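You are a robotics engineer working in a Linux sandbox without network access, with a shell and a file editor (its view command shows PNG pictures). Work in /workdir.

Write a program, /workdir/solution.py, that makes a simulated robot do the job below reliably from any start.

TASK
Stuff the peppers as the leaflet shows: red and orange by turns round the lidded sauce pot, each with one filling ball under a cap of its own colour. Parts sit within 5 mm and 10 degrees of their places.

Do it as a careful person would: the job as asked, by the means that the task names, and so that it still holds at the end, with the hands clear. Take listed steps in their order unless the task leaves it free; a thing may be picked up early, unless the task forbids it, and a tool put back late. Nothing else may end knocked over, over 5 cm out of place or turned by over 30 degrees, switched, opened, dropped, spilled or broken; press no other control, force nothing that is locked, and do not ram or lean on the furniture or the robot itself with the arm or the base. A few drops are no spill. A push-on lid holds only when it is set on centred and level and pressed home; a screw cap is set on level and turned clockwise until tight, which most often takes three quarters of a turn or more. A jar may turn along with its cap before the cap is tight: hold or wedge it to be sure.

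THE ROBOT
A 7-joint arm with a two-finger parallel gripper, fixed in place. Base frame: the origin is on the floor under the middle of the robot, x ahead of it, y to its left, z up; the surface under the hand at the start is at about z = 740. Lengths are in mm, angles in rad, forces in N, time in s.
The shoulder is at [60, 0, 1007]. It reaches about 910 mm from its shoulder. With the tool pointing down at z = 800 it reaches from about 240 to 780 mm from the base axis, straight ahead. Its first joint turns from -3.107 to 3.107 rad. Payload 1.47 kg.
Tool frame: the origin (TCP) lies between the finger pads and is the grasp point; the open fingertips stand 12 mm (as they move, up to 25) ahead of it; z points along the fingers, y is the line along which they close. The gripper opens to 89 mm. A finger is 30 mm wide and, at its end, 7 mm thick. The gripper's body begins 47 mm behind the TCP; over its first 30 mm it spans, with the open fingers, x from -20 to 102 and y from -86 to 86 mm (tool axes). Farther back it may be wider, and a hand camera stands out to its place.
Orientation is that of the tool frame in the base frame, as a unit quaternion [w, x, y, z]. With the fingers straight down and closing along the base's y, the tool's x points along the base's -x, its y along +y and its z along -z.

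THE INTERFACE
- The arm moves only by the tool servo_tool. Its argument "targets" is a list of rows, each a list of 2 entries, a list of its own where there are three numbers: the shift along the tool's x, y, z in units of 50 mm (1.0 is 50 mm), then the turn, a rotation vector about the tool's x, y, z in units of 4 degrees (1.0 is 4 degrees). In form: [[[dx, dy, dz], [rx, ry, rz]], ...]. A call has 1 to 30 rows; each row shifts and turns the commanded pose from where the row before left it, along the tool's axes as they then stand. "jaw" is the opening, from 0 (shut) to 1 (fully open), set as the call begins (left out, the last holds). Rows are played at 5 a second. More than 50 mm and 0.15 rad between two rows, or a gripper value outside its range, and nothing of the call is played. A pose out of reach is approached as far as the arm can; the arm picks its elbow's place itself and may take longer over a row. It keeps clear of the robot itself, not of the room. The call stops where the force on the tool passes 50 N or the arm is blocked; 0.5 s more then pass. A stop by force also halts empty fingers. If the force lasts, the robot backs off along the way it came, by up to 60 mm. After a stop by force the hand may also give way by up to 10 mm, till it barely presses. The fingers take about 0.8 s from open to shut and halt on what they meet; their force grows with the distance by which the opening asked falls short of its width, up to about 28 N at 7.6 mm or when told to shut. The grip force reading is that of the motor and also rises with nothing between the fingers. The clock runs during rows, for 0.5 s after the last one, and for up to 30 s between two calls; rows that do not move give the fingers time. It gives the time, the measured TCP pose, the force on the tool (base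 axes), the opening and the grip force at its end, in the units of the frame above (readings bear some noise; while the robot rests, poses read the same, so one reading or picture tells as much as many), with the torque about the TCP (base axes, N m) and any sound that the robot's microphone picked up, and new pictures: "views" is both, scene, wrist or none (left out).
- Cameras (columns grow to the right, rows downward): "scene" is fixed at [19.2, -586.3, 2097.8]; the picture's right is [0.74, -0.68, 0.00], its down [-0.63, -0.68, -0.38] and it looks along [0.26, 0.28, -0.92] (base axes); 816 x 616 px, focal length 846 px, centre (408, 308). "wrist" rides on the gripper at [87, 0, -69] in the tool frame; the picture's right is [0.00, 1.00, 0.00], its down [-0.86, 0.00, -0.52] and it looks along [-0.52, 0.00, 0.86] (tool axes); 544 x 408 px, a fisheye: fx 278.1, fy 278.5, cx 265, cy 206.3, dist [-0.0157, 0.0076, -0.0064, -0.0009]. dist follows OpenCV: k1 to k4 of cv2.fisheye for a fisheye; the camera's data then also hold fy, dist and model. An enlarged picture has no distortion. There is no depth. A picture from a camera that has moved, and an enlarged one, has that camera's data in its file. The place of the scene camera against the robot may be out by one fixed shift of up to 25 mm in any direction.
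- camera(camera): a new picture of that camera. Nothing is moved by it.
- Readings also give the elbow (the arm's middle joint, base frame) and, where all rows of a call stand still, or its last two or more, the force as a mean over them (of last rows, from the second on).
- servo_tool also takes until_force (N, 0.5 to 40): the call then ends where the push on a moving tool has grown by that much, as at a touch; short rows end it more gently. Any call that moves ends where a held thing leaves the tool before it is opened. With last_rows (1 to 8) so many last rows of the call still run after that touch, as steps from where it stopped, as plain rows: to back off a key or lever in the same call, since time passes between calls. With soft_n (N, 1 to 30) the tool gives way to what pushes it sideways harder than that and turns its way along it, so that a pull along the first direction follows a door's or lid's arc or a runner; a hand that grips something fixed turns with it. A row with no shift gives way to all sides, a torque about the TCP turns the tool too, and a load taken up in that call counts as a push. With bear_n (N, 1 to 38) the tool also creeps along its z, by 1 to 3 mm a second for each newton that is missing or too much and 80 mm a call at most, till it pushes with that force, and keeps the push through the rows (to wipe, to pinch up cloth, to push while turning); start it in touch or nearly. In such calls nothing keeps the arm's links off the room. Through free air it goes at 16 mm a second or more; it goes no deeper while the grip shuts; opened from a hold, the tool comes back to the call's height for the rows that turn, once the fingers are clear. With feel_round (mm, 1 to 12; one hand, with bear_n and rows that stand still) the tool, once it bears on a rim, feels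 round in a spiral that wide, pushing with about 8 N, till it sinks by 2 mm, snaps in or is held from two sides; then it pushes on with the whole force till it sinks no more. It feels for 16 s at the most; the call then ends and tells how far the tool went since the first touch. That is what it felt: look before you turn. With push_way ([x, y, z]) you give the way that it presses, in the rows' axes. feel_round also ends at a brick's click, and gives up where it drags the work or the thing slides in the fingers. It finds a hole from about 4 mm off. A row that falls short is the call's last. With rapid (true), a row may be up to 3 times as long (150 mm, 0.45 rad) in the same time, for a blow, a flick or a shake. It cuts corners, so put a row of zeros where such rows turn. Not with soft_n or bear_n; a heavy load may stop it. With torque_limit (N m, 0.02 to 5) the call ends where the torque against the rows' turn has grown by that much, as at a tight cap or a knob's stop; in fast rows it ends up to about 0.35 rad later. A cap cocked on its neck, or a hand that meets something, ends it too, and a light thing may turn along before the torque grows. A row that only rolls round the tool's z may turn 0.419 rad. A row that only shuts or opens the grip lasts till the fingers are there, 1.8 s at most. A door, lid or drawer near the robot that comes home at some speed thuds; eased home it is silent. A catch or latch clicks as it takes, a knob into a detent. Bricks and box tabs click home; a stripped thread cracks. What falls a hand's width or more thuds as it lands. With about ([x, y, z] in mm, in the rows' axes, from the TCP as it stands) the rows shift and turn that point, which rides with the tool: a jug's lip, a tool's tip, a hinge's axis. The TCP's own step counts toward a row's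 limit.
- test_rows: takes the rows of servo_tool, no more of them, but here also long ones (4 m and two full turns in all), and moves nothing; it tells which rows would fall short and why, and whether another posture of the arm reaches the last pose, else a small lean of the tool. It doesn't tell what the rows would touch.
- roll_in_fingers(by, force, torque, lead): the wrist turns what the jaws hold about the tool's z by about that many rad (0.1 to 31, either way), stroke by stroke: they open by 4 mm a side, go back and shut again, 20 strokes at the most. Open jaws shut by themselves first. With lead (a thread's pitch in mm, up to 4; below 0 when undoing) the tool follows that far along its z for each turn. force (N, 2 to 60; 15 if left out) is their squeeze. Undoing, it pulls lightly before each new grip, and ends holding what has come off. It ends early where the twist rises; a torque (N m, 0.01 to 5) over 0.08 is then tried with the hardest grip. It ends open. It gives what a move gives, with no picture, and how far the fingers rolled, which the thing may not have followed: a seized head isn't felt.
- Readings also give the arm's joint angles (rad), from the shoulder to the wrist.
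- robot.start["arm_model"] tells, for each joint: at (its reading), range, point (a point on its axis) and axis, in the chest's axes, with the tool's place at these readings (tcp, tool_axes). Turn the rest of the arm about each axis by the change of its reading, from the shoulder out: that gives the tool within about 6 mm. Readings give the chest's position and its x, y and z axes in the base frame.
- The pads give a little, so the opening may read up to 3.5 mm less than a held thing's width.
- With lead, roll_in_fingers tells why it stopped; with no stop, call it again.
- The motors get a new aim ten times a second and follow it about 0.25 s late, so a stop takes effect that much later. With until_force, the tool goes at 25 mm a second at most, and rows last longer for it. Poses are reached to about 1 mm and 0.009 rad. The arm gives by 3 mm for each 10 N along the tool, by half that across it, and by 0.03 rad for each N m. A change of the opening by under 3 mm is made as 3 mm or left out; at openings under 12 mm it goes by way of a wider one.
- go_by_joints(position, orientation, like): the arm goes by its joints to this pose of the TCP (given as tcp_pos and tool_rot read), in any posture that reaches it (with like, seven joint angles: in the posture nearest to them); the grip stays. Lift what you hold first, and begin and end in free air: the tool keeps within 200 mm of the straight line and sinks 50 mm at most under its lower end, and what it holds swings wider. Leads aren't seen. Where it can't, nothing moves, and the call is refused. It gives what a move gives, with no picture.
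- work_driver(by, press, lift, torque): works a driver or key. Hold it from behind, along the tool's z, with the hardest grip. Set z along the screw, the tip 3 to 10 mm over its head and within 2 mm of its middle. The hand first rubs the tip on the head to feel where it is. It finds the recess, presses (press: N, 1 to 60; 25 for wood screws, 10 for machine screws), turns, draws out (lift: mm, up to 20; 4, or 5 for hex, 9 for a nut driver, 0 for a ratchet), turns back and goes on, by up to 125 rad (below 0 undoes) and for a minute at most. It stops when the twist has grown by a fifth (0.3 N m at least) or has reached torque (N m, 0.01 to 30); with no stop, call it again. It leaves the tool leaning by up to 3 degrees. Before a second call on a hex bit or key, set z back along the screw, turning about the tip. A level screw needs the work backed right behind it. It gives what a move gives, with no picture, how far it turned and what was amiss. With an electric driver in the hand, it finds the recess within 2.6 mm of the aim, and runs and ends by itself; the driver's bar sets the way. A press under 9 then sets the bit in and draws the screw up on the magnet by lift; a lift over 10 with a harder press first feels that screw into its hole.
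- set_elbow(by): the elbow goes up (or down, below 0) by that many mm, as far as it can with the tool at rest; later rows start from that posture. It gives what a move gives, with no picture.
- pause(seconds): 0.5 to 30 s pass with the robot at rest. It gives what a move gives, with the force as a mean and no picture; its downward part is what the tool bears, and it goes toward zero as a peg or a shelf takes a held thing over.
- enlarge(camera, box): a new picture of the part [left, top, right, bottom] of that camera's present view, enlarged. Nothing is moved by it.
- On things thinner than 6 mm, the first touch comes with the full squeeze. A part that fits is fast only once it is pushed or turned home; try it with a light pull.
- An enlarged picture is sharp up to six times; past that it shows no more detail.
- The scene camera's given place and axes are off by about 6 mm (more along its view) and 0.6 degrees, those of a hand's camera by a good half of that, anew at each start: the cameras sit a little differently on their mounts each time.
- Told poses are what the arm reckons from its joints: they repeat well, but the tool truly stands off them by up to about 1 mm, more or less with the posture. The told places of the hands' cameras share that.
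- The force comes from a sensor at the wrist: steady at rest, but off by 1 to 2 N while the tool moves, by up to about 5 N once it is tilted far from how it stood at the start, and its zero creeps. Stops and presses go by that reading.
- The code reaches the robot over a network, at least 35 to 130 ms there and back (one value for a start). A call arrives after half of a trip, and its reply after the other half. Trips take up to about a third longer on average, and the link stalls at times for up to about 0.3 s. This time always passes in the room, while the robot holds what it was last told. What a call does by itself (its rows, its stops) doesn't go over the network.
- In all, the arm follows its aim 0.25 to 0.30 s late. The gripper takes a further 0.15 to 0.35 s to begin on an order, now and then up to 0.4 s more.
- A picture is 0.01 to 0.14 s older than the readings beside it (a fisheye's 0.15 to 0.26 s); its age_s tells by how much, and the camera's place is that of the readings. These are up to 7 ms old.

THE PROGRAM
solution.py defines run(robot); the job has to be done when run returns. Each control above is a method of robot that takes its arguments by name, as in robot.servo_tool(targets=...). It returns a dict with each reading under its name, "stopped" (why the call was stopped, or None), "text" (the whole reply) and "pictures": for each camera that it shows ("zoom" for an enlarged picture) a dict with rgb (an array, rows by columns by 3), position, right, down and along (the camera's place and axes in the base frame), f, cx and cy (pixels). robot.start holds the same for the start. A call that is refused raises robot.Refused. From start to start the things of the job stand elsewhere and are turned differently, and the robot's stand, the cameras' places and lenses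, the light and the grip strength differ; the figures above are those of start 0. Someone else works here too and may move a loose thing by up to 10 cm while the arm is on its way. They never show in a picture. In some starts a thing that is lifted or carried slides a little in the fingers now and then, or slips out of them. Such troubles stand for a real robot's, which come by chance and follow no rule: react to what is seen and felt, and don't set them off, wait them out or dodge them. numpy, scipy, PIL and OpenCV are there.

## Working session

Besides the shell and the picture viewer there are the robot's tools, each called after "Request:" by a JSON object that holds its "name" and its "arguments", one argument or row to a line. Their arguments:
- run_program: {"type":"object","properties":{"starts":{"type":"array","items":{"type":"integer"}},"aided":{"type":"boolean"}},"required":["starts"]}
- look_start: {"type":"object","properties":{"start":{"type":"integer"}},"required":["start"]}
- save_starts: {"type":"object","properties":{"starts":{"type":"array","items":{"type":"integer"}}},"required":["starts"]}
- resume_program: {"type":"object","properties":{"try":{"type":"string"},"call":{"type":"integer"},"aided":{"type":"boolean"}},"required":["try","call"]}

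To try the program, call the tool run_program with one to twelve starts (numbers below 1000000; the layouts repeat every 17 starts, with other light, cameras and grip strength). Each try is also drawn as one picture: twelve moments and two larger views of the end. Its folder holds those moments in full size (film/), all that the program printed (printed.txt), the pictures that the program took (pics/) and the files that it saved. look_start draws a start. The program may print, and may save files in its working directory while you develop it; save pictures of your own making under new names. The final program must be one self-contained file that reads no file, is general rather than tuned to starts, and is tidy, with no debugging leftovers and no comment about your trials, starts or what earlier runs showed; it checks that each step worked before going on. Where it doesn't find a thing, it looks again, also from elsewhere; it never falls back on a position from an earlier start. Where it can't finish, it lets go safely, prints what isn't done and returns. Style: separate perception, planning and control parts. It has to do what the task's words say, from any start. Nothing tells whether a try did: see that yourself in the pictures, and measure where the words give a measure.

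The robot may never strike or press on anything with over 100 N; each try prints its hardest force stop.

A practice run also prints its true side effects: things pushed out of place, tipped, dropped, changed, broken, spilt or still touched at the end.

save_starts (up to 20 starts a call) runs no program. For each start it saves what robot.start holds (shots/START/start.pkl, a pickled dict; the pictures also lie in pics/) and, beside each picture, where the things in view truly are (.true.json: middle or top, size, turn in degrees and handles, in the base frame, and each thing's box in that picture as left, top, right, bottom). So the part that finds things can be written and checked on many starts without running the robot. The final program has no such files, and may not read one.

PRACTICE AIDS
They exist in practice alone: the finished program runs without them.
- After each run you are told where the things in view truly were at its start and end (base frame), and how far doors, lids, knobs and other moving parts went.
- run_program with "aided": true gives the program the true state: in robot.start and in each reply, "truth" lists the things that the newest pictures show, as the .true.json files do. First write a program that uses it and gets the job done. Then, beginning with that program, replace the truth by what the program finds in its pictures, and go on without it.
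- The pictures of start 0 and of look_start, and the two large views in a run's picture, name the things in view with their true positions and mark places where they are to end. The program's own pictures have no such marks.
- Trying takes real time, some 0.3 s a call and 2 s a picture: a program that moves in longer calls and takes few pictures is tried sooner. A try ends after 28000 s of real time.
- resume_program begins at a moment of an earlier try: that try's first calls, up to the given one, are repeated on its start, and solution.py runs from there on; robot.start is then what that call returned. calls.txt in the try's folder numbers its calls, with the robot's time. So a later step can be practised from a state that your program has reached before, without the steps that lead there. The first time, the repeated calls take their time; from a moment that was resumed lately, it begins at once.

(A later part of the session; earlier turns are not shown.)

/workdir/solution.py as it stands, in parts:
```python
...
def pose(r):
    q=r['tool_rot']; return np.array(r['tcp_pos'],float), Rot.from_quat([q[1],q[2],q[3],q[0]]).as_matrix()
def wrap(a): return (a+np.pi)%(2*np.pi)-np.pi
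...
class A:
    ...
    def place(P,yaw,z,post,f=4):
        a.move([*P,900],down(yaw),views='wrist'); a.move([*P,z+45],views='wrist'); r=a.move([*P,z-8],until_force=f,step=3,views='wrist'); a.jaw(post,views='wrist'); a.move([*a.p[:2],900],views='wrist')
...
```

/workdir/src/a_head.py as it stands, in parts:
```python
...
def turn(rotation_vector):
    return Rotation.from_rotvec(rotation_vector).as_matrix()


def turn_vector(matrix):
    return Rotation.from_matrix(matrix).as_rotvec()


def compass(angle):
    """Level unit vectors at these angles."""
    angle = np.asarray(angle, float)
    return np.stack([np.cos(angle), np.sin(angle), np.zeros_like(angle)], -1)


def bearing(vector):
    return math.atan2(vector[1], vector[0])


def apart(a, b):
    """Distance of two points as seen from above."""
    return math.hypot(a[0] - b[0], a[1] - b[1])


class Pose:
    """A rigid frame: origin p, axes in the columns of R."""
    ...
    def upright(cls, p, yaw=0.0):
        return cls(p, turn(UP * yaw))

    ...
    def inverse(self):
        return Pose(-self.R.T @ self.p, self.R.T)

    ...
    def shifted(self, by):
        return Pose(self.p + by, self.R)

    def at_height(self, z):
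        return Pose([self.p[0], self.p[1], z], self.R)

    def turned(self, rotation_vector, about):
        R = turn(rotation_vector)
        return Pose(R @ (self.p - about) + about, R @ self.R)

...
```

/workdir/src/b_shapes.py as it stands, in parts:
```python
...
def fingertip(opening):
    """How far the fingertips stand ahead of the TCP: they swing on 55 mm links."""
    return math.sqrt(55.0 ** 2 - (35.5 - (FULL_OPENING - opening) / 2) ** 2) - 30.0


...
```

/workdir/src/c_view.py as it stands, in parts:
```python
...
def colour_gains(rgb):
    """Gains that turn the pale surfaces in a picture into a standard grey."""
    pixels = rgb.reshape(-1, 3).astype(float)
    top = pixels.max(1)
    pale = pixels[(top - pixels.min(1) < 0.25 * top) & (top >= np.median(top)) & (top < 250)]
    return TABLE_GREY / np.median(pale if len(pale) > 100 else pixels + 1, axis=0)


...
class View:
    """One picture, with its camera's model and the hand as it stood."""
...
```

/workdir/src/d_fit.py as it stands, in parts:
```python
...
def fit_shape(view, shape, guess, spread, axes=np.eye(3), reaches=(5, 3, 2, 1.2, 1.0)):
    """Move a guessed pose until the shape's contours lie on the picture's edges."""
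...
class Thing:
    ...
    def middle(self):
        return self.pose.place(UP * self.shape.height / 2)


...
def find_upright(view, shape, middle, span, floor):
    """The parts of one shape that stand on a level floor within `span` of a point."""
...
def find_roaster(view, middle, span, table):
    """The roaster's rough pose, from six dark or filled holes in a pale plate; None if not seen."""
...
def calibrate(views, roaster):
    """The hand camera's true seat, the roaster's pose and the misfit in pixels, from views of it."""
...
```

View /workdir/pics/a.png

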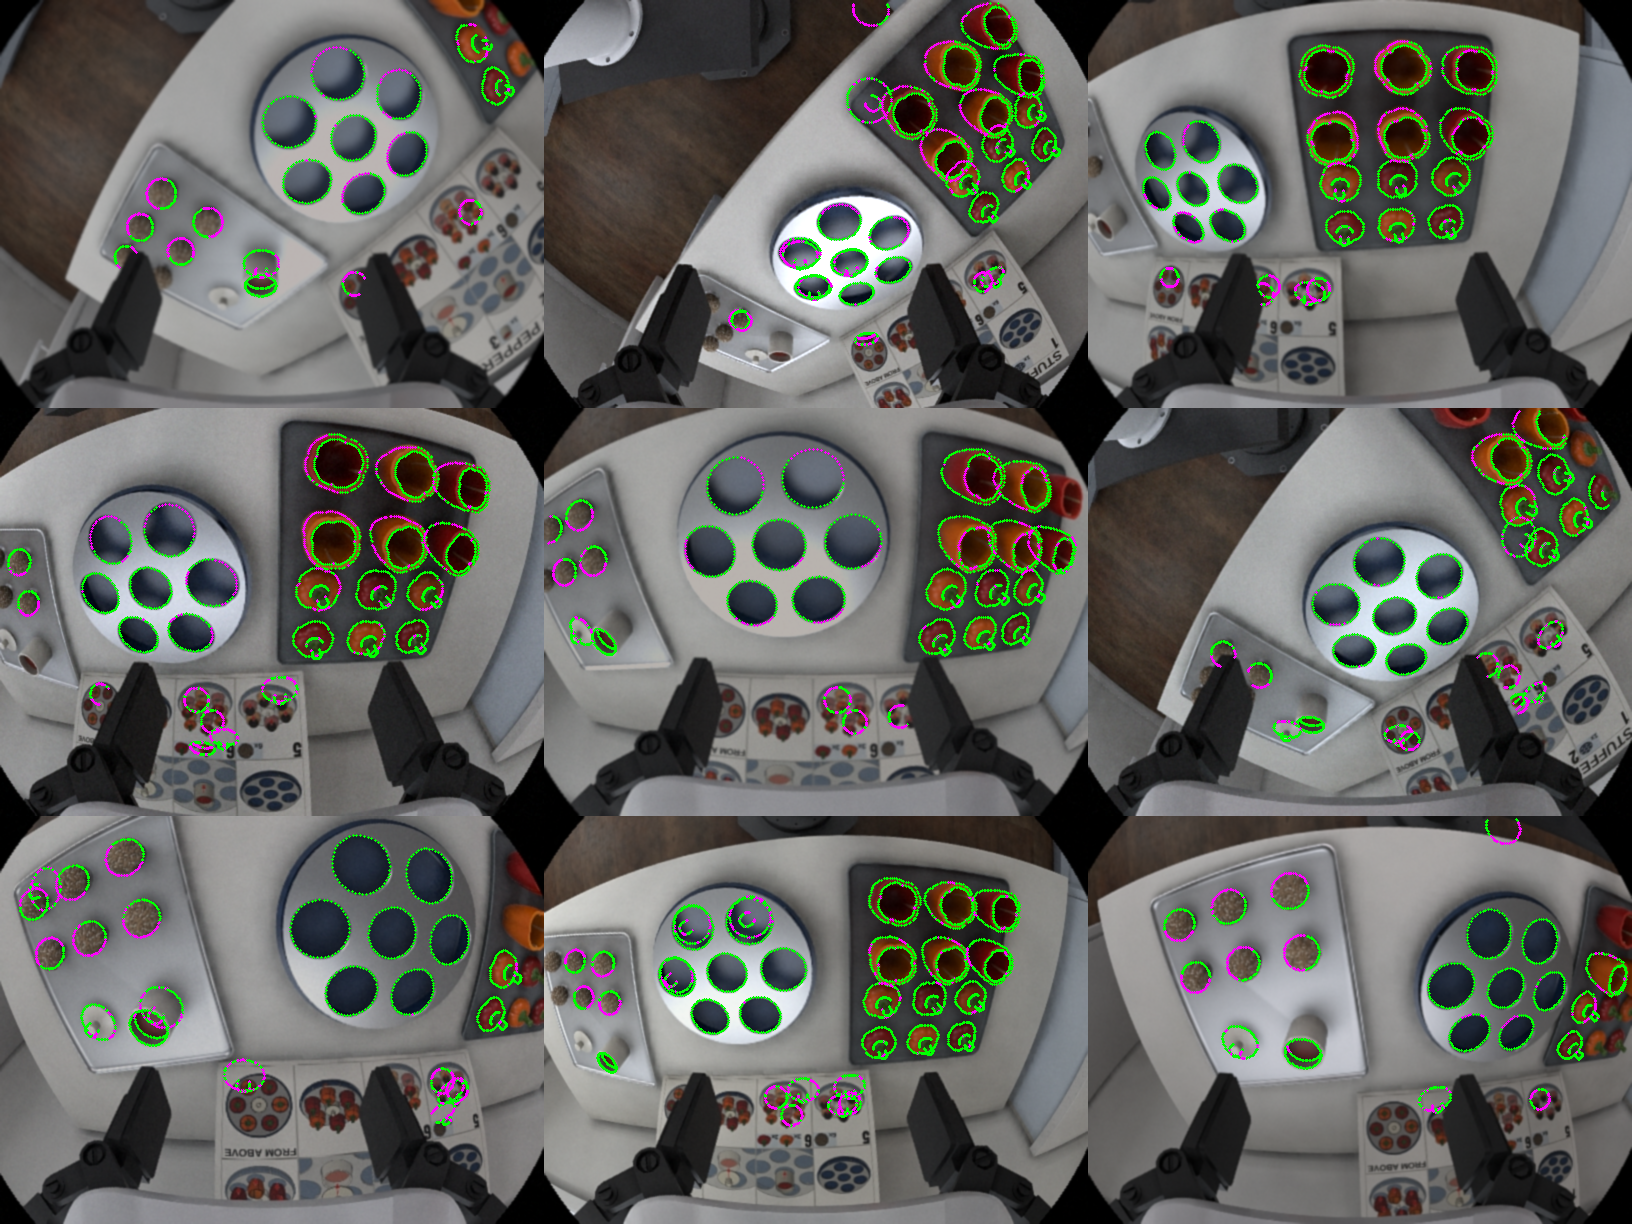

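```bash
cd /workdir; cat > src/e_plan.py <<'E'
# ======================================================================================
# Planning
# ======================================================================================

SHOULDER = np.array([60.0, 0.0, 1007.0])
WRIST_BEHIND_TCP = 247.0     # the last elbow-side joint lies so far behind the TCP ...
WRIST_OFFSET = 76.0          # ... and so far off the tool's axis
USABLE_REACH = 632.0         # from the shoulder to that joint
CAMERA_AHEAD = 86.0          # the hand camera's offset along the tool's x
CLEAR_HEIGHT = 135.0         # over the table: nothing in the roaster stands this high
APPROACH_GAP = 14.0          # the jaws open so much wider than the part
RELEASE_GAP = 11.0
MOST_SWIVEL = math.radians(110)


@dataclass(frozen=True)
class Step:
    shape: Shape
    colour: str = ""
    slot: int = None

    def __str__(self):
        where = "the middle" if self.slot is None else f"place {self.slot + 1}"
        return f"{self.colour} {self.shape.name} in {where}".strip()


def slot_colour(slot):
    """As in the leaflet's view from above, counted anticlockwise from the reader's right."""
    return "orange" if slot % 2 else "red"


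def leaflet_steps():
    slots = range(SLOTS)
    return ([Step(POT), Step(LID)]
            + [Step(PEPPER, slot_colour(s), s) for s in slots]
            + [Step(BALL, "", s) for s in slots]
            + [Step(CAP, slot_colour(s), s) for s in slots])


def nearest_turn(pose, yaw, period):
    """The pose, turned about its axis by whole periods to come closest to a yaw."""
    return pose @ Pose.upright((0, 0, 0), yaw + wrap(pose.yaw - yaw, period) - pose.yaw)


def readers_right(roaster, things):
    """The direction in which the things are laid out along the table, to the robot's right."""
    right = compass(outward(roaster.p) - QUARTER)
    if len(things) < 6:
        return bearing(right)
    spread = np.array([t.pose.p[:2] for t in things])
    along = np.linalg.svd(spread - spread.mean(0))[2][0]
    return bearing(along if along @ right[:2] > 0 else -along)


def outward(point):
    return bearing(point - SHOULDER)


def hand_pose(tcp, heading, lean=0.0):
    """Fingers down, the camera's side toward `heading`, the fingertips swung that way by `lean`."""
    return Pose(tcp, turn(UP * heading) @ np.diag([1.0, -1, -1]) @ turn([0, lean, 0]))


def heading_of(tool):
    return bearing(tool.R[:, 1]) + QUARTER


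def swivel(tool):
    """How far the wrist is rolled from its middle, where the camera's side points outward."""
    return wrap(heading_of(tool) - outward(tool.p))


def in_reach(tool):
    arm = tool.p - WRIST_BEHIND_TCP * tool.axis - SHOULDER
    axial = arm @ tool.axis
    return math.hypot(axial, np.linalg.norm(arm - axial * tool.axis) - WRIST_OFFSET) < USABLE_REACH


def lookout(point, distance, heading=None, slant=0.0):
    """A hand pose whose camera sees a point from so far, `slant` off the vertical."""
    heading = outward(point) if heading is None else heading
    eye = point + distance * (UP * math.cos(slant) + compass(heading) * math.sin(slant))
    for lean in np.radians(np.arange(20, 46, 5)) - slant:
        hand = hand_pose((0, 0, 0), heading, lean)
        hand = hand.shifted(eye - hand.place([CAMERA_AHEAD, 0, -70]))
        if in_reach(hand):
            return hand
    while not in_reach(hand) and apart(hand.p, SHOULDER) > 300:
        hand = hand.shifted(-20 * compass(outward(hand.p)))
    return hand


def hand_outline(opening):
    """Points on the outside of the hand, in the tool frame."""
    half, tip = opening / 2, fingertip(opening)
    bars = [(FINGER_HALF_WIDTH, half, tip), (FINGER_HALF_WIDTH, half + PAD_THICKNESS, tip),
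            (11, half + KNUCKLE_THICKNESS, tip - KNUCKLE_SETBACK), (19, half + 22, tip - 42),
            (20, half + 42, tip - 55), (20, 86, -47)]
    points = [(x * k, y * side, z) for x, y, z in bars for k in (-1, -0.5, 0, 0.5, 1) for side in (-1, 1)]
    return np.array(points + [(x, y, -47) for x in (50, 102) for y in (-40, 0, 40)])


def clearance(tool, opening, obstacles):
    """The least distance of the hand from things, each taken as an upright cylinder."""
    points = tool.place(hand_outline(opening))
    least = 50.0
    for thing in obstacles:
        radius, top = thing.bulk
        beside = np.linalg.norm(points[:, :2] - thing.middle[:2], axis=1) - radius
        least = min(least, np.maximum(beside, points[:, 2] - top).min())
    return least


def grasp_pose(thing, heading, lean):
    """The hand round a part's axis, its lowest fingertip corner at the part's grip height."""
    shape = thing.shape
    hand = hand_pose((0, 0, 0), heading, lean)
    hand = hand.turned(np.cross(UP, thing.pose.axis), hand.p) if thing.pose.tilt > 0.05 else hand
    tips = thing.pose.place(UP * (shape.tips_at + 0.8 * FINGER_HALF_WIDTH * math.sin(lean)))
    return hand.shifted(tips - hand.axis * fingertip(shape.grip_width))


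def place_options(shape, seat, grip):
    """The poses of the hand that put a part, held in this grip, on its seat."""
    period = QUARTER if shape.lobed else math.radians(15)
    return [seat @ Pose.upright((0, 0, 0), a) @ grip.inverse() for a in np.arange(0, 2 * math.pi, period)]


def pose_cost(tool, opening, obstacles, lift):
    if abs(swivel(tool)) > MOST_SWIVEL or not (in_reach(tool) and in_reach(tool.shifted(UP * lift))):
        return math.inf
    return abs(swivel(tool)) + 0.03 * max(0.0, 12 - clearance(tool, opening, obstacles)) ** 2


def best_placing(shape, seat, grip, obstacles):
    """The cheapest hand pose for setting the part down, and its cost."""
    options = place_options(shape, seat, grip)
    costs = [pose_cost(o, shape.grip_width + RELEASE_GAP, obstacles, 130) for o in options]
    return options[int(np.argmin(costs))], min(costs)


def best_grasp(thing, seat, near_part, near_seat):
    """The grasp with room for the fingers both where the part stands and at its seat."""
    shape = thing.shape
    for lean in np.radians(np.arange(0, 41, 4)):
        best = (math.inf, None)
        for offset in np.radians(np.arange(-90, 91, 7.5)):
            grasp = grasp_pose(thing, outward(thing.pose.p) + offset, lean)
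            cost = pose_cost(grasp, shape.grip_width + APPROACH_GAP, near_part, 130)
            if cost < best[0]:
                cost += best_placing(shape, seat, grasp.inverse() @ thing.pose, near_seat)[1]
                best = min(best, (cost, grasp), key=lambda pair: pair[0])
        if best[1] is not None:
            return best[1]
    return None


E
cat > src/f_ctrl.py <<'E'
# ======================================================================================
# Control
# ======================================================================================

ROW_SHIFT = 50.0                 # the units of a servo row
ROW_TURN = math.radians(4)
MOST_ROWS = 30
STILL = [[0.0, 0.0, 0.0], [0.0, 0.0, 0.0]]
TRAVEL_PACE = 40.0               # mm a row
CARRY_PACE = 28.0
TURN_PACE = 0.13                 # rad a row
SQUEEZE = 9.0                    # the jaws are told to shut so far under a part's width


class Setback(Exception):
    """A step didn't go as planned; it may be tried again."""


class Lost(Setback):
    """The held part has left the fingers."""


class Arm:
    """Moves the hand through poses in the base frame, and checks that it got there."""

    def __init__(self, robot):
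        self.robot = robot
        self.note(robot.start)

    def note(self, reply):
        w, x, y, z = reply["tool_rot"]
        self.reply = reply
        self.pose = Pose(reply["tcp_pos"], Rotation.from_quat([x, y, z, w]).as_matrix())
        self.opening = reply["opening"]
        self.roll = reply["joint angles"][6]

    def rows_through(self, waypoints, pace):
        """Eased straight legs; the wrist always rolls the way that keeps it off its stops."""
        rows, start = [], self.pose
        rolled = wrap(swivel(start) + self.roll) - self.roll
        for goal in waypoints:
            spin = swivel(goal) - rolled + wrap(outward(goal.p) - outward(start.p))
            tip = turn_vector((turn(UP * spin) @ start.R).T @ goal.R)
            length = max(np.linalg.norm(goal.p - start.p) / pace,
                         (abs(spin) + np.linalg.norm(tip)) / TURN_PACE)
            speeds = np.ones(max(1, math.ceil(length)))
            if length > 1.5:
                speeds = np.r_[0.35, 0.7, np.ones(max(0, math.ceil(length - 2.1))), 0.7, 0.35]
            here = start
            for share in np.cumsum(speeds) / speeds.sum():
                there = Pose(start.p + share * (goal.p - start.p),
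                             turn(UP * spin * share) @ start.R @ turn(tip * share))
                step = here.inverse() @ there
                rows.append([(step.p / ROW_SHIFT).tolist(), (turn_vector(step.R) / ROW_TURN).tolist()])
                here = there
            start, rolled = goal, swivel(goal)
        return rows

    def play(self, rows, opening=None, look=False, **options):
        """Play rows; tell why they were stopped, if they were."""
        if opening is not None:
            options["jaw"] = float(np.clip(opening / FULL_OPENING, 0, 1))
        for first in range(0, len(rows), MOST_ROWS):
            if look and first + MOST_ROWS >= len(rows):
                options["views"] = "wrist"
            self.note(self.robot.servo_tool(targets=rows[first:first + MOST_ROWS], **options))
            stopped = self.reply["stopped"]
            if stopped and "left the tool" in stopped:
                raise Lost("it slipped out of the fingers")
            if stopped:
                return stopped
        return None

    def off(self, goal):
        return np.linalg.norm(self.pose.p - goal.p), np.linalg.norm(turn_vector(self.pose.R.T @ goal.R))

    def move(self, *waypoints, pace=TRAVEL_PACE, within=4.0, opening=None, look=False):
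        """Go through free air, and correct until the last pose is met within so many mm."""
        goal = waypoints[-1]
        for _ in range(3):
            stopped = self.play(self.rows_through(waypoints, pace) + [STILL], opening, look)
            shift, twist = self.off(goal)
            if stopped or shift > 25 or twist > 0.15:
                raise Setback(f"the arm didn't get where it was sent ({stopped or 'it fell short'})")
            if shift < within and twist < 0.02:
                return
            waypoints = [goal]
        if shift > max(within, 3.0):
            raise Setback("the arm doesn't settle where it was sent")

    def feel(self, goal, force, pace=4.0, look=False):
        """Go slowly toward a pose; tell whether something was touched on the way."""
        return bool(self.play(self.rows_through([goal], pace), look=look, until_force=force))

    def set_jaws(self, opening):
        self.play([STILL] * 4, opening)

    def unwind(self, goal):
        """Go to a pose in the arm's plain posture: elbow up, wrist in the middle of its range."""
        x, y, z, w = Rotation.from_matrix(goal.R).as_quat()
        like = [outward(goal.p), 0.0, 0.0, 1.8, 0.0, 1.2, -swivel(goal)]
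        try:
            self.note(self.robot.go_by_joints(position=goal.p.tolist(), orientation=[w, x, y, z], like=like))
        except self.robot.Refused:
            pass
        if max(np.array(self.off(goal)) / [4.0, 0.02]) > 1:
            self.move(goal)

    def picture(self):
        """The hand camera's picture at the present pose."""
        if "wrist" not in (self.reply.get("pictures") or {}):
            self.reply = dict(self.reply, pictures=self.robot.camera(camera="wrist")["pictures"])
        return self.reply["pictures"]["wrist"]


E
cat > dev/dbg.py <<'E'

# ---- development wrapper (not part of the final program) ----
import pickle as _pickle, time as _time, traceback as _tb
np.set_printoptions(linewidth=200,suppress=True,precision=1)
_VIEWS=[]
_vinit=View.__init__
def _vi(self,picture,tool,opening,gains,mount=np.zeros(6),*a,**k):
    _vinit(self,picture,tool,opening,gains,mount,*a,**k)
    self.no=len(_VIEWS); import sys
    names=[]; f=sys._getframe(1)
    while f and len(names)<5: names.append(f.f_code.co_name); f=f.f_back
    _VIEWS.append(dict(pic={kk:vv for kk,vv in picture.items() if kk!='rgb'},sig=int(picture['rgb'][::7,::7].astype(np.int64).sum()),p=tool.p,R=tool.R,opening=opening,gains=gains,mount=np.array(mount),by=names,step=_STEP[0],fits=[]))
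View.__init__=_vi
_STEP=['']
E
cat > /tmp/collect.py <<'E'
def run(robot):
    arm=Arm(robot)
    gains=colour_gains(arm.picture()['rgb']); mount=np.zeros(6)
    look=lambda:View(arm.picture(),arm.pose,arm.opening,gains,mount)
    try:
        arm.move(arm.pose.at_height(1100))
        c=SHOULDER*[1,1,0]+470*compass(0.25)+UP*TABLE_Z
        arm.unwind(lookout(c,470)); print(arm.reply['joint angles'],arm.reply['clock'])
        gains=colour_gains(arm.picture()['rgb']); v=look()
        ro=find_roaster(v,c,400,TABLE_Z); ro=fit_shape(v,EMPTY_ROASTER,ro,STANDING).pose
        top=ro.p+UP*PLATE_TOP; views=[]
        for h,d,s in ((-80,230,20),(-40,280,0),(0,190,30),(40,300,10),(85,210,20)):
            arm.move(lookout(top,d,outward(top)+math.radians(h),math.radians(s)),look=True); views.append(look()); print(arm.pose.p,arm.reply['joint angles'])
        mount,ro,sup=calibrate(views,ro); print('CAL',mount[:3].round(2).tolist(),np.degrees(mount[3:]).round(2).tolist(),ro.p.round(2).tolist(),np.degrees(ro.yaw),sup)
        for a in (45,-40):
            c=SHOULDER*[1,1,0]+(apart(ro.p,SHOULDER)+80)*compass(outward(ro.p)+math.radians(a))+UP*TABLE_Z
            arm.move(arm.pose.at_height(max(1000,arm.pose.p[2])),lookout(c,400),look=True); v=look()
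        pots=find_upright(v,POT,c,300,744); print([p.pose.p for p in pots])
        if pots:
            L=pots[0].pose.p+110*compass(outward(ro.p)-QUARTER)
            arm.move(lookout(L,260,None,0.15),look=True); look()
            arm.move(lookout(L,190,None,0.35),look=True); look()
    finally:
        _pickle.dump(_VIEWS,open('views.pkl','wb'))
E
cat src/[a-f]_*.py dev/dbg.py /tmp/collect.py > solution.py; python3 -c "import runpy; runpy.run_path('solution.py')"
```

```text
(no output)
```

Request:
{"name": "run_program", "arguments": {
  "starts": [1,9,14]
}}

```text
start 1: the program ran to its end; ended at 41 s after 12 calls; force stops 0; side effects: none; picture: runs/008_start1/film.png
truly, at the start (base frame, mm): pepper roaster middle [421.0, 328.0, 758.0], turned -41.0 degrees; red hollow pepper middle [34.0, 495.0, 777.0], turned -41.0 degrees; red pepper cap middle [201.0, 562.0, 767.0], turned -41.0 degrees; filling ball middle [504.0, 77.0, 765.0], turned -39.0 degrees; orange hollow pepper middle [95.0, 441.0, 777.0], turned -4.0 degrees; orange pepper cap middle [139.0, 616.0, 767.0], turned 12.0 degrees; filling ball middle [565.0, 28.0, 765.0], turned 22.0 degrees; red hollow pepper middle [157.0, 387.0, 777.0], turned 33.0 degrees; red pepper cap middle [191.0, 676.0, 767.0], turned 65.0 degrees; filling ball middle [625.0, -21.0, 765.0], turned 83.0 degrees; orange hollow pepper middle [148.0, 502.0, 777.0], turned 70.0 degrees; orange pepper cap middle [262.0, 508.0, 767.0], turned 118.0 degrees; filling ball middle [552.0, 135.0, 765.0], turned 144.0 degrees; red hollow pepper middle [86.0, 556.0, 777.0], turned 107.0 degrees; red pepper cap middle [315.0, 568.0, 767.0], turned 171.0 degrees; filling ball middle [612.0, 86.0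, 765.0], turned -155.0 degrees
truly, at the end (base frame, mm): pepper roaster middle [421.0, 328.0, 758.0], turned -41.0 degrees; red hollow pepper middle [34.0, 495.0, 777.0], turned -41.0 degrees; red pepper cap middle [201.0, 562.0, 767.0], turned -41.0 degrees; filling ball middle [504.0, 77.0, 765.0], turned -39.0 degrees; orange hollow pepper middle [95.0, 441.0, 777.0], turned -4.0 degrees; orange pepper cap middle [139.0, 616.0, 767.0], turned 12.0 degrees; filling ball middle [565.0, 28.0, 765.0], turned 22.0 degrees; red hollow pepper middle [157.0, 387.0, 777.0], turned 33.0 degrees; red pepper cap middle [191.0, 676.0, 767.0], turned 65.0 degrees; filling ball middle [625.0, -21.0, 765.0], turned 83.0 degrees; orange hollow pepper middle [148.0, 502.0, 777.0], turned 70.0 degrees; orange pepper cap middle [262.0, 508.0, 767.0], turned 118.0 degrees; filling ball middle [552.0, 135.0, 765.0], turned 144.0 degrees; red hollow pepper middle [86.0, 556.0, 777.0], turned 107.0 degrees; red pepper cap middle [315.0, 568.0, 767.0], turned 171.0 degrees; filling ball middle [612.0, 86.0, 765.0], turned -155.0 degrees
[0.241, -0.494, 0.007, 2.201, 0.003, 1.086, -0.003] 5.4
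[419.3 340.  923.8] [0.291, 0.14, 0.487, 2.021, -0.08, 0.997, 1.471]
[368.  331.8 961. ] [0.377, -0.225, 0.522, 2.351, -0.211, 0.77, 0.99]
[423.6 333.2 888. ] [0.38, 0.314, 0.401, 1.874, -0.126, 1.154, 0.094]
[422.7 315.  988.7] [0.257, -0.079, 0.4, 2.096, 0.18, 0.997, -0.871]
[433.4 324.2 904.2] [0.297, 0.169, 0.435, 2.04, -0.08, 0.956, -1.45]
CAL [1.67, -0.87, 2.86] [-0.71, 0.49, 0.01] [421.61, 328.31, 739.21] 18.256127953285866 0.7664670658682635
[array([646.8, 212.6, 743.9])]

start 9: the program ran to its end; ended at 40 s after 12 calls; force stops 0; side effects: none; picture: runs/008_start9/film.png
truly, at the start (base frame, mm): pepper roaster middle [433.0, 35.0, 758.0], turned -87.0 degrees; red hollow pepper middle [325.0, 413.0, 777.0], turned -86.0 degrees; red pepper cap middle [490.0, 341.0, 767.0], turned -86.0 degrees; filling ball middle [360.0, -255.0, 765.0], turned -82.0 degrees; orange hollow pepper middle [331.0, 331.0, 777.0], turned -49.0 degrees; orange pepper cap middle [485.0, 423.0, 767.0], turned -33.0 degrees; filling ball middle [371.0, -333.0, 765.0], turned -21.0 degrees; red hollow pepper middle [336.0, 249.0, 777.0], turned -12.0 degrees; red pepper cap middle [565.0, 428.0, 767.0], turned 20.0 degrees; filling ball middle [382.0, -410.0, 765.0], turned 40.0 degrees; orange hollow pepper middle [410.0, 336.0, 777.0], turned 25.0 degrees; orange pepper cap middle [495.0, 259.0, 767.0], turned 73.0 degrees; filling ball middle [435.0, -245.0, 765.0], turned 101.0 degrees; red hollow pepper middle [405.0, 418.0, 777.0], turned 62.0 degrees; red pepper cap middle [575.0, 264.0, 767.0], turned 126.0 degrees; filling ball middle [446.0, -322.0, 765.0], turned 162.0 degrees
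truly, at the end (base frame, mm): pepper roaster middle [433.0, 35.0, 758.0], turned -87.0 degrees; red hollow pepper middle [325.0, 413.0, 777.0], turned -86.0 degrees; red pepper cap middle [490.0, 341.0, 767.0], turned -86.0 degrees; filling ball middle [360.0, -255.0, 765.0], turned -82.0 degrees; orange hollow pepper middle [331.0, 331.0, 777.0], turned -49.0 degrees; orange pepper cap middle [485.0, 423.0, 767.0], turned -33.0 degrees; filling ball middle [371.0, -333.0, 765.0], turned -21.0 degrees; red hollow pepper middle [336.0, 249.0, 777.0], turned -12.0 degrees; red pepper cap middle [565.0, 428.0, 767.0], turned 20.0 degrees; filling ball middle [382.0, -410.0, 765.0], turned 40.0 degrees; orange hollow pepper middle [410.0, 336.0, 777.0], turned 25.0 degrees; orange pepper cap middle [495.0, 259.0, 767.0], turned 73.0 degrees; filling ball middle [435.0, -245.0, 765.0], turned 101.0 degrees; red hollow pepper middle [405.0, 418.0, 777.0], turned 62.0 degrees; red pepper cap middle [575.0, 264.0, 767.0], turned 126.0 degrees; filling ball middle [446.0, -322.0, 765.0], turned 162.0 degrees
[0.251, -0.497, -0.002, 2.203, 0.0, 1.084, 0.003] 5.4
[433.7  39.2 922.4] [-0.087, -0.26, 0.185, 2.442, 0.054, 0.963, 1.37]
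[389.   63.7 961.3] [0.079, -0.653, 0.251, 2.698, -0.159, 0.867, 0.998]
[433.6  32.7 887. ] [0.208, -0.077, -0.12, 2.342, -0.007, 1.049, 0.007]
[421.3  18.3 988.4] [0.279, -0.497, -0.26, 2.47, -0.01, 1.028, -0.744]
[435.3  17.8 902.8] [0.417, -0.246, -0.361, 2.478, -0.108, 0.895, -1.435]
CAL [-2.32, 0.14, -2.95] [-0.34, -0.05, 0.31] [431.89, 33.53, 738.15] 32.90560065547892 0.8571428571428571
[array([ 554.2, -252. ,  743.9])]

start 14: the program ran to its end; ended at 42 s after 12 calls; force stops 0; side effects: none; picture: runs/008_start14/film.png
truly, at the start (base frame, mm): pepper roaster middle [522.0, 353.0, 758.0], turned -42.0 degrees; red hollow pepper middle [136.0, 519.0, 777.0], turned -39.0 degrees; red pepper cap middle [300.0, 593.0, 767.0], turned -39.0 degrees; filling ball middle [612.0, 91.0, 765.0], turned -38.0 degrees; orange hollow pepper middle [200.0, 468.0, 777.0], turned -2.0 degrees; orange pepper cap middle [236.0, 644.0, 767.0], turned 14.0 degrees; filling ball middle [674.0, 44.0, 765.0], turned 23.0 degrees; red hollow pepper middle [263.0, 417.0, 777.0], turned 35.0 degrees; red pepper cap middle [286.0, 706.0, 767.0], turned 67.0 degrees; filling ball middle [736.0, -4.0, 765.0], turned 84.0 degrees; orange hollow pepper middle [250.0, 530.0, 777.0], turned 72.0 degrees; orange pepper cap middle [364.0, 541.0, 767.0], turned 120.0 degrees; filling ball middle [658.0, 151.0, 765.0], turned 145.0 degrees; red hollow pepper middle [186.0, 582.0, 777.0], turned 109.0 degrees; red pepper cap middle [414.0, 604.0, 767.0], turned 173.0 degrees; filling ball middle [720.0, 103.0, 765.0], turned -154.0 degrees
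truly, at the end (base frame, mm): pepper roaster middle [522.0, 353.0, 758.0], turned -42.0 degrees; red hollow pepper middle [136.0, 519.0, 777.0], turned -39.0 degrees; red pepper cap middle [300.0, 593.0, 767.0], turned -39.0 degrees; filling ball middle [612.0, 91.0, 765.0], turned -38.0 degrees; orange hollow pepper middle [200.0, 468.0, 777.0], turned -2.0 degrees; orange pepper cap middle [236.0, 644.0, 767.0], turned 14.0 degrees; filling ball middle [674.0, 44.0, 765.0], turned 23.0 degrees; red hollow pepper middle [263.0, 417.0, 777.0], turned 35.0 degrees; red pepper cap middle [286.0, 706.0, 767.0], turned 67.0 degrees; filling ball middle [736.0, -4.0, 765.0], turned 84.0 degrees; orange hollow pepper middle [250.0, 530.0, 777.0], turned 72.0 degrees; orange pepper cap middle [364.0, 541.0, 767.0], turned 120.0 degrees; filling ball middle [658.0, 151.0, 765.0], turned 145.0 degrees; red hollow pepper middle [186.0, 582.0, 777.0], turned 109.0 degrees; red pepper cap middle [414.0, 604.0, 767.0], turned 173.0 degrees; filling ball middle [720.0, 103.0, 765.0], turned -154.0 degrees
[0.25, -0.49, 0.0, 2.196, 0.002, 1.089, -0.005] 5.7
[519.5 359.3 923.7] [0.386, 0.435, 0.339, 1.618, -0.162, 1.117, 1.517]
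[467.4 355.9 962.3] [0.407, 0.094, 0.405, 2.032, -0.403, 0.826, 1.098]
[522.1 353.8 887.4] [0.344, 0.641, 0.435, 1.407, -0.253, 1.333, 0.152]
[519.2 334.1 988.9] [0.024, 0.262, 0.628, 1.745, -0.038, 1.049, -0.705]
[531.8 342.2 904.9] [0.077, 0.527, 0.682, 1.635, -0.363, 1.11, -1.278]
CAL [-1.31, 2.11, -0.33] [-0.27, 0.15, 0.2] [521.69, 352.58, 742.63] 17.75548279252033 0.9507692307692308
[array([748.8, 232.2, 744. ])]
```

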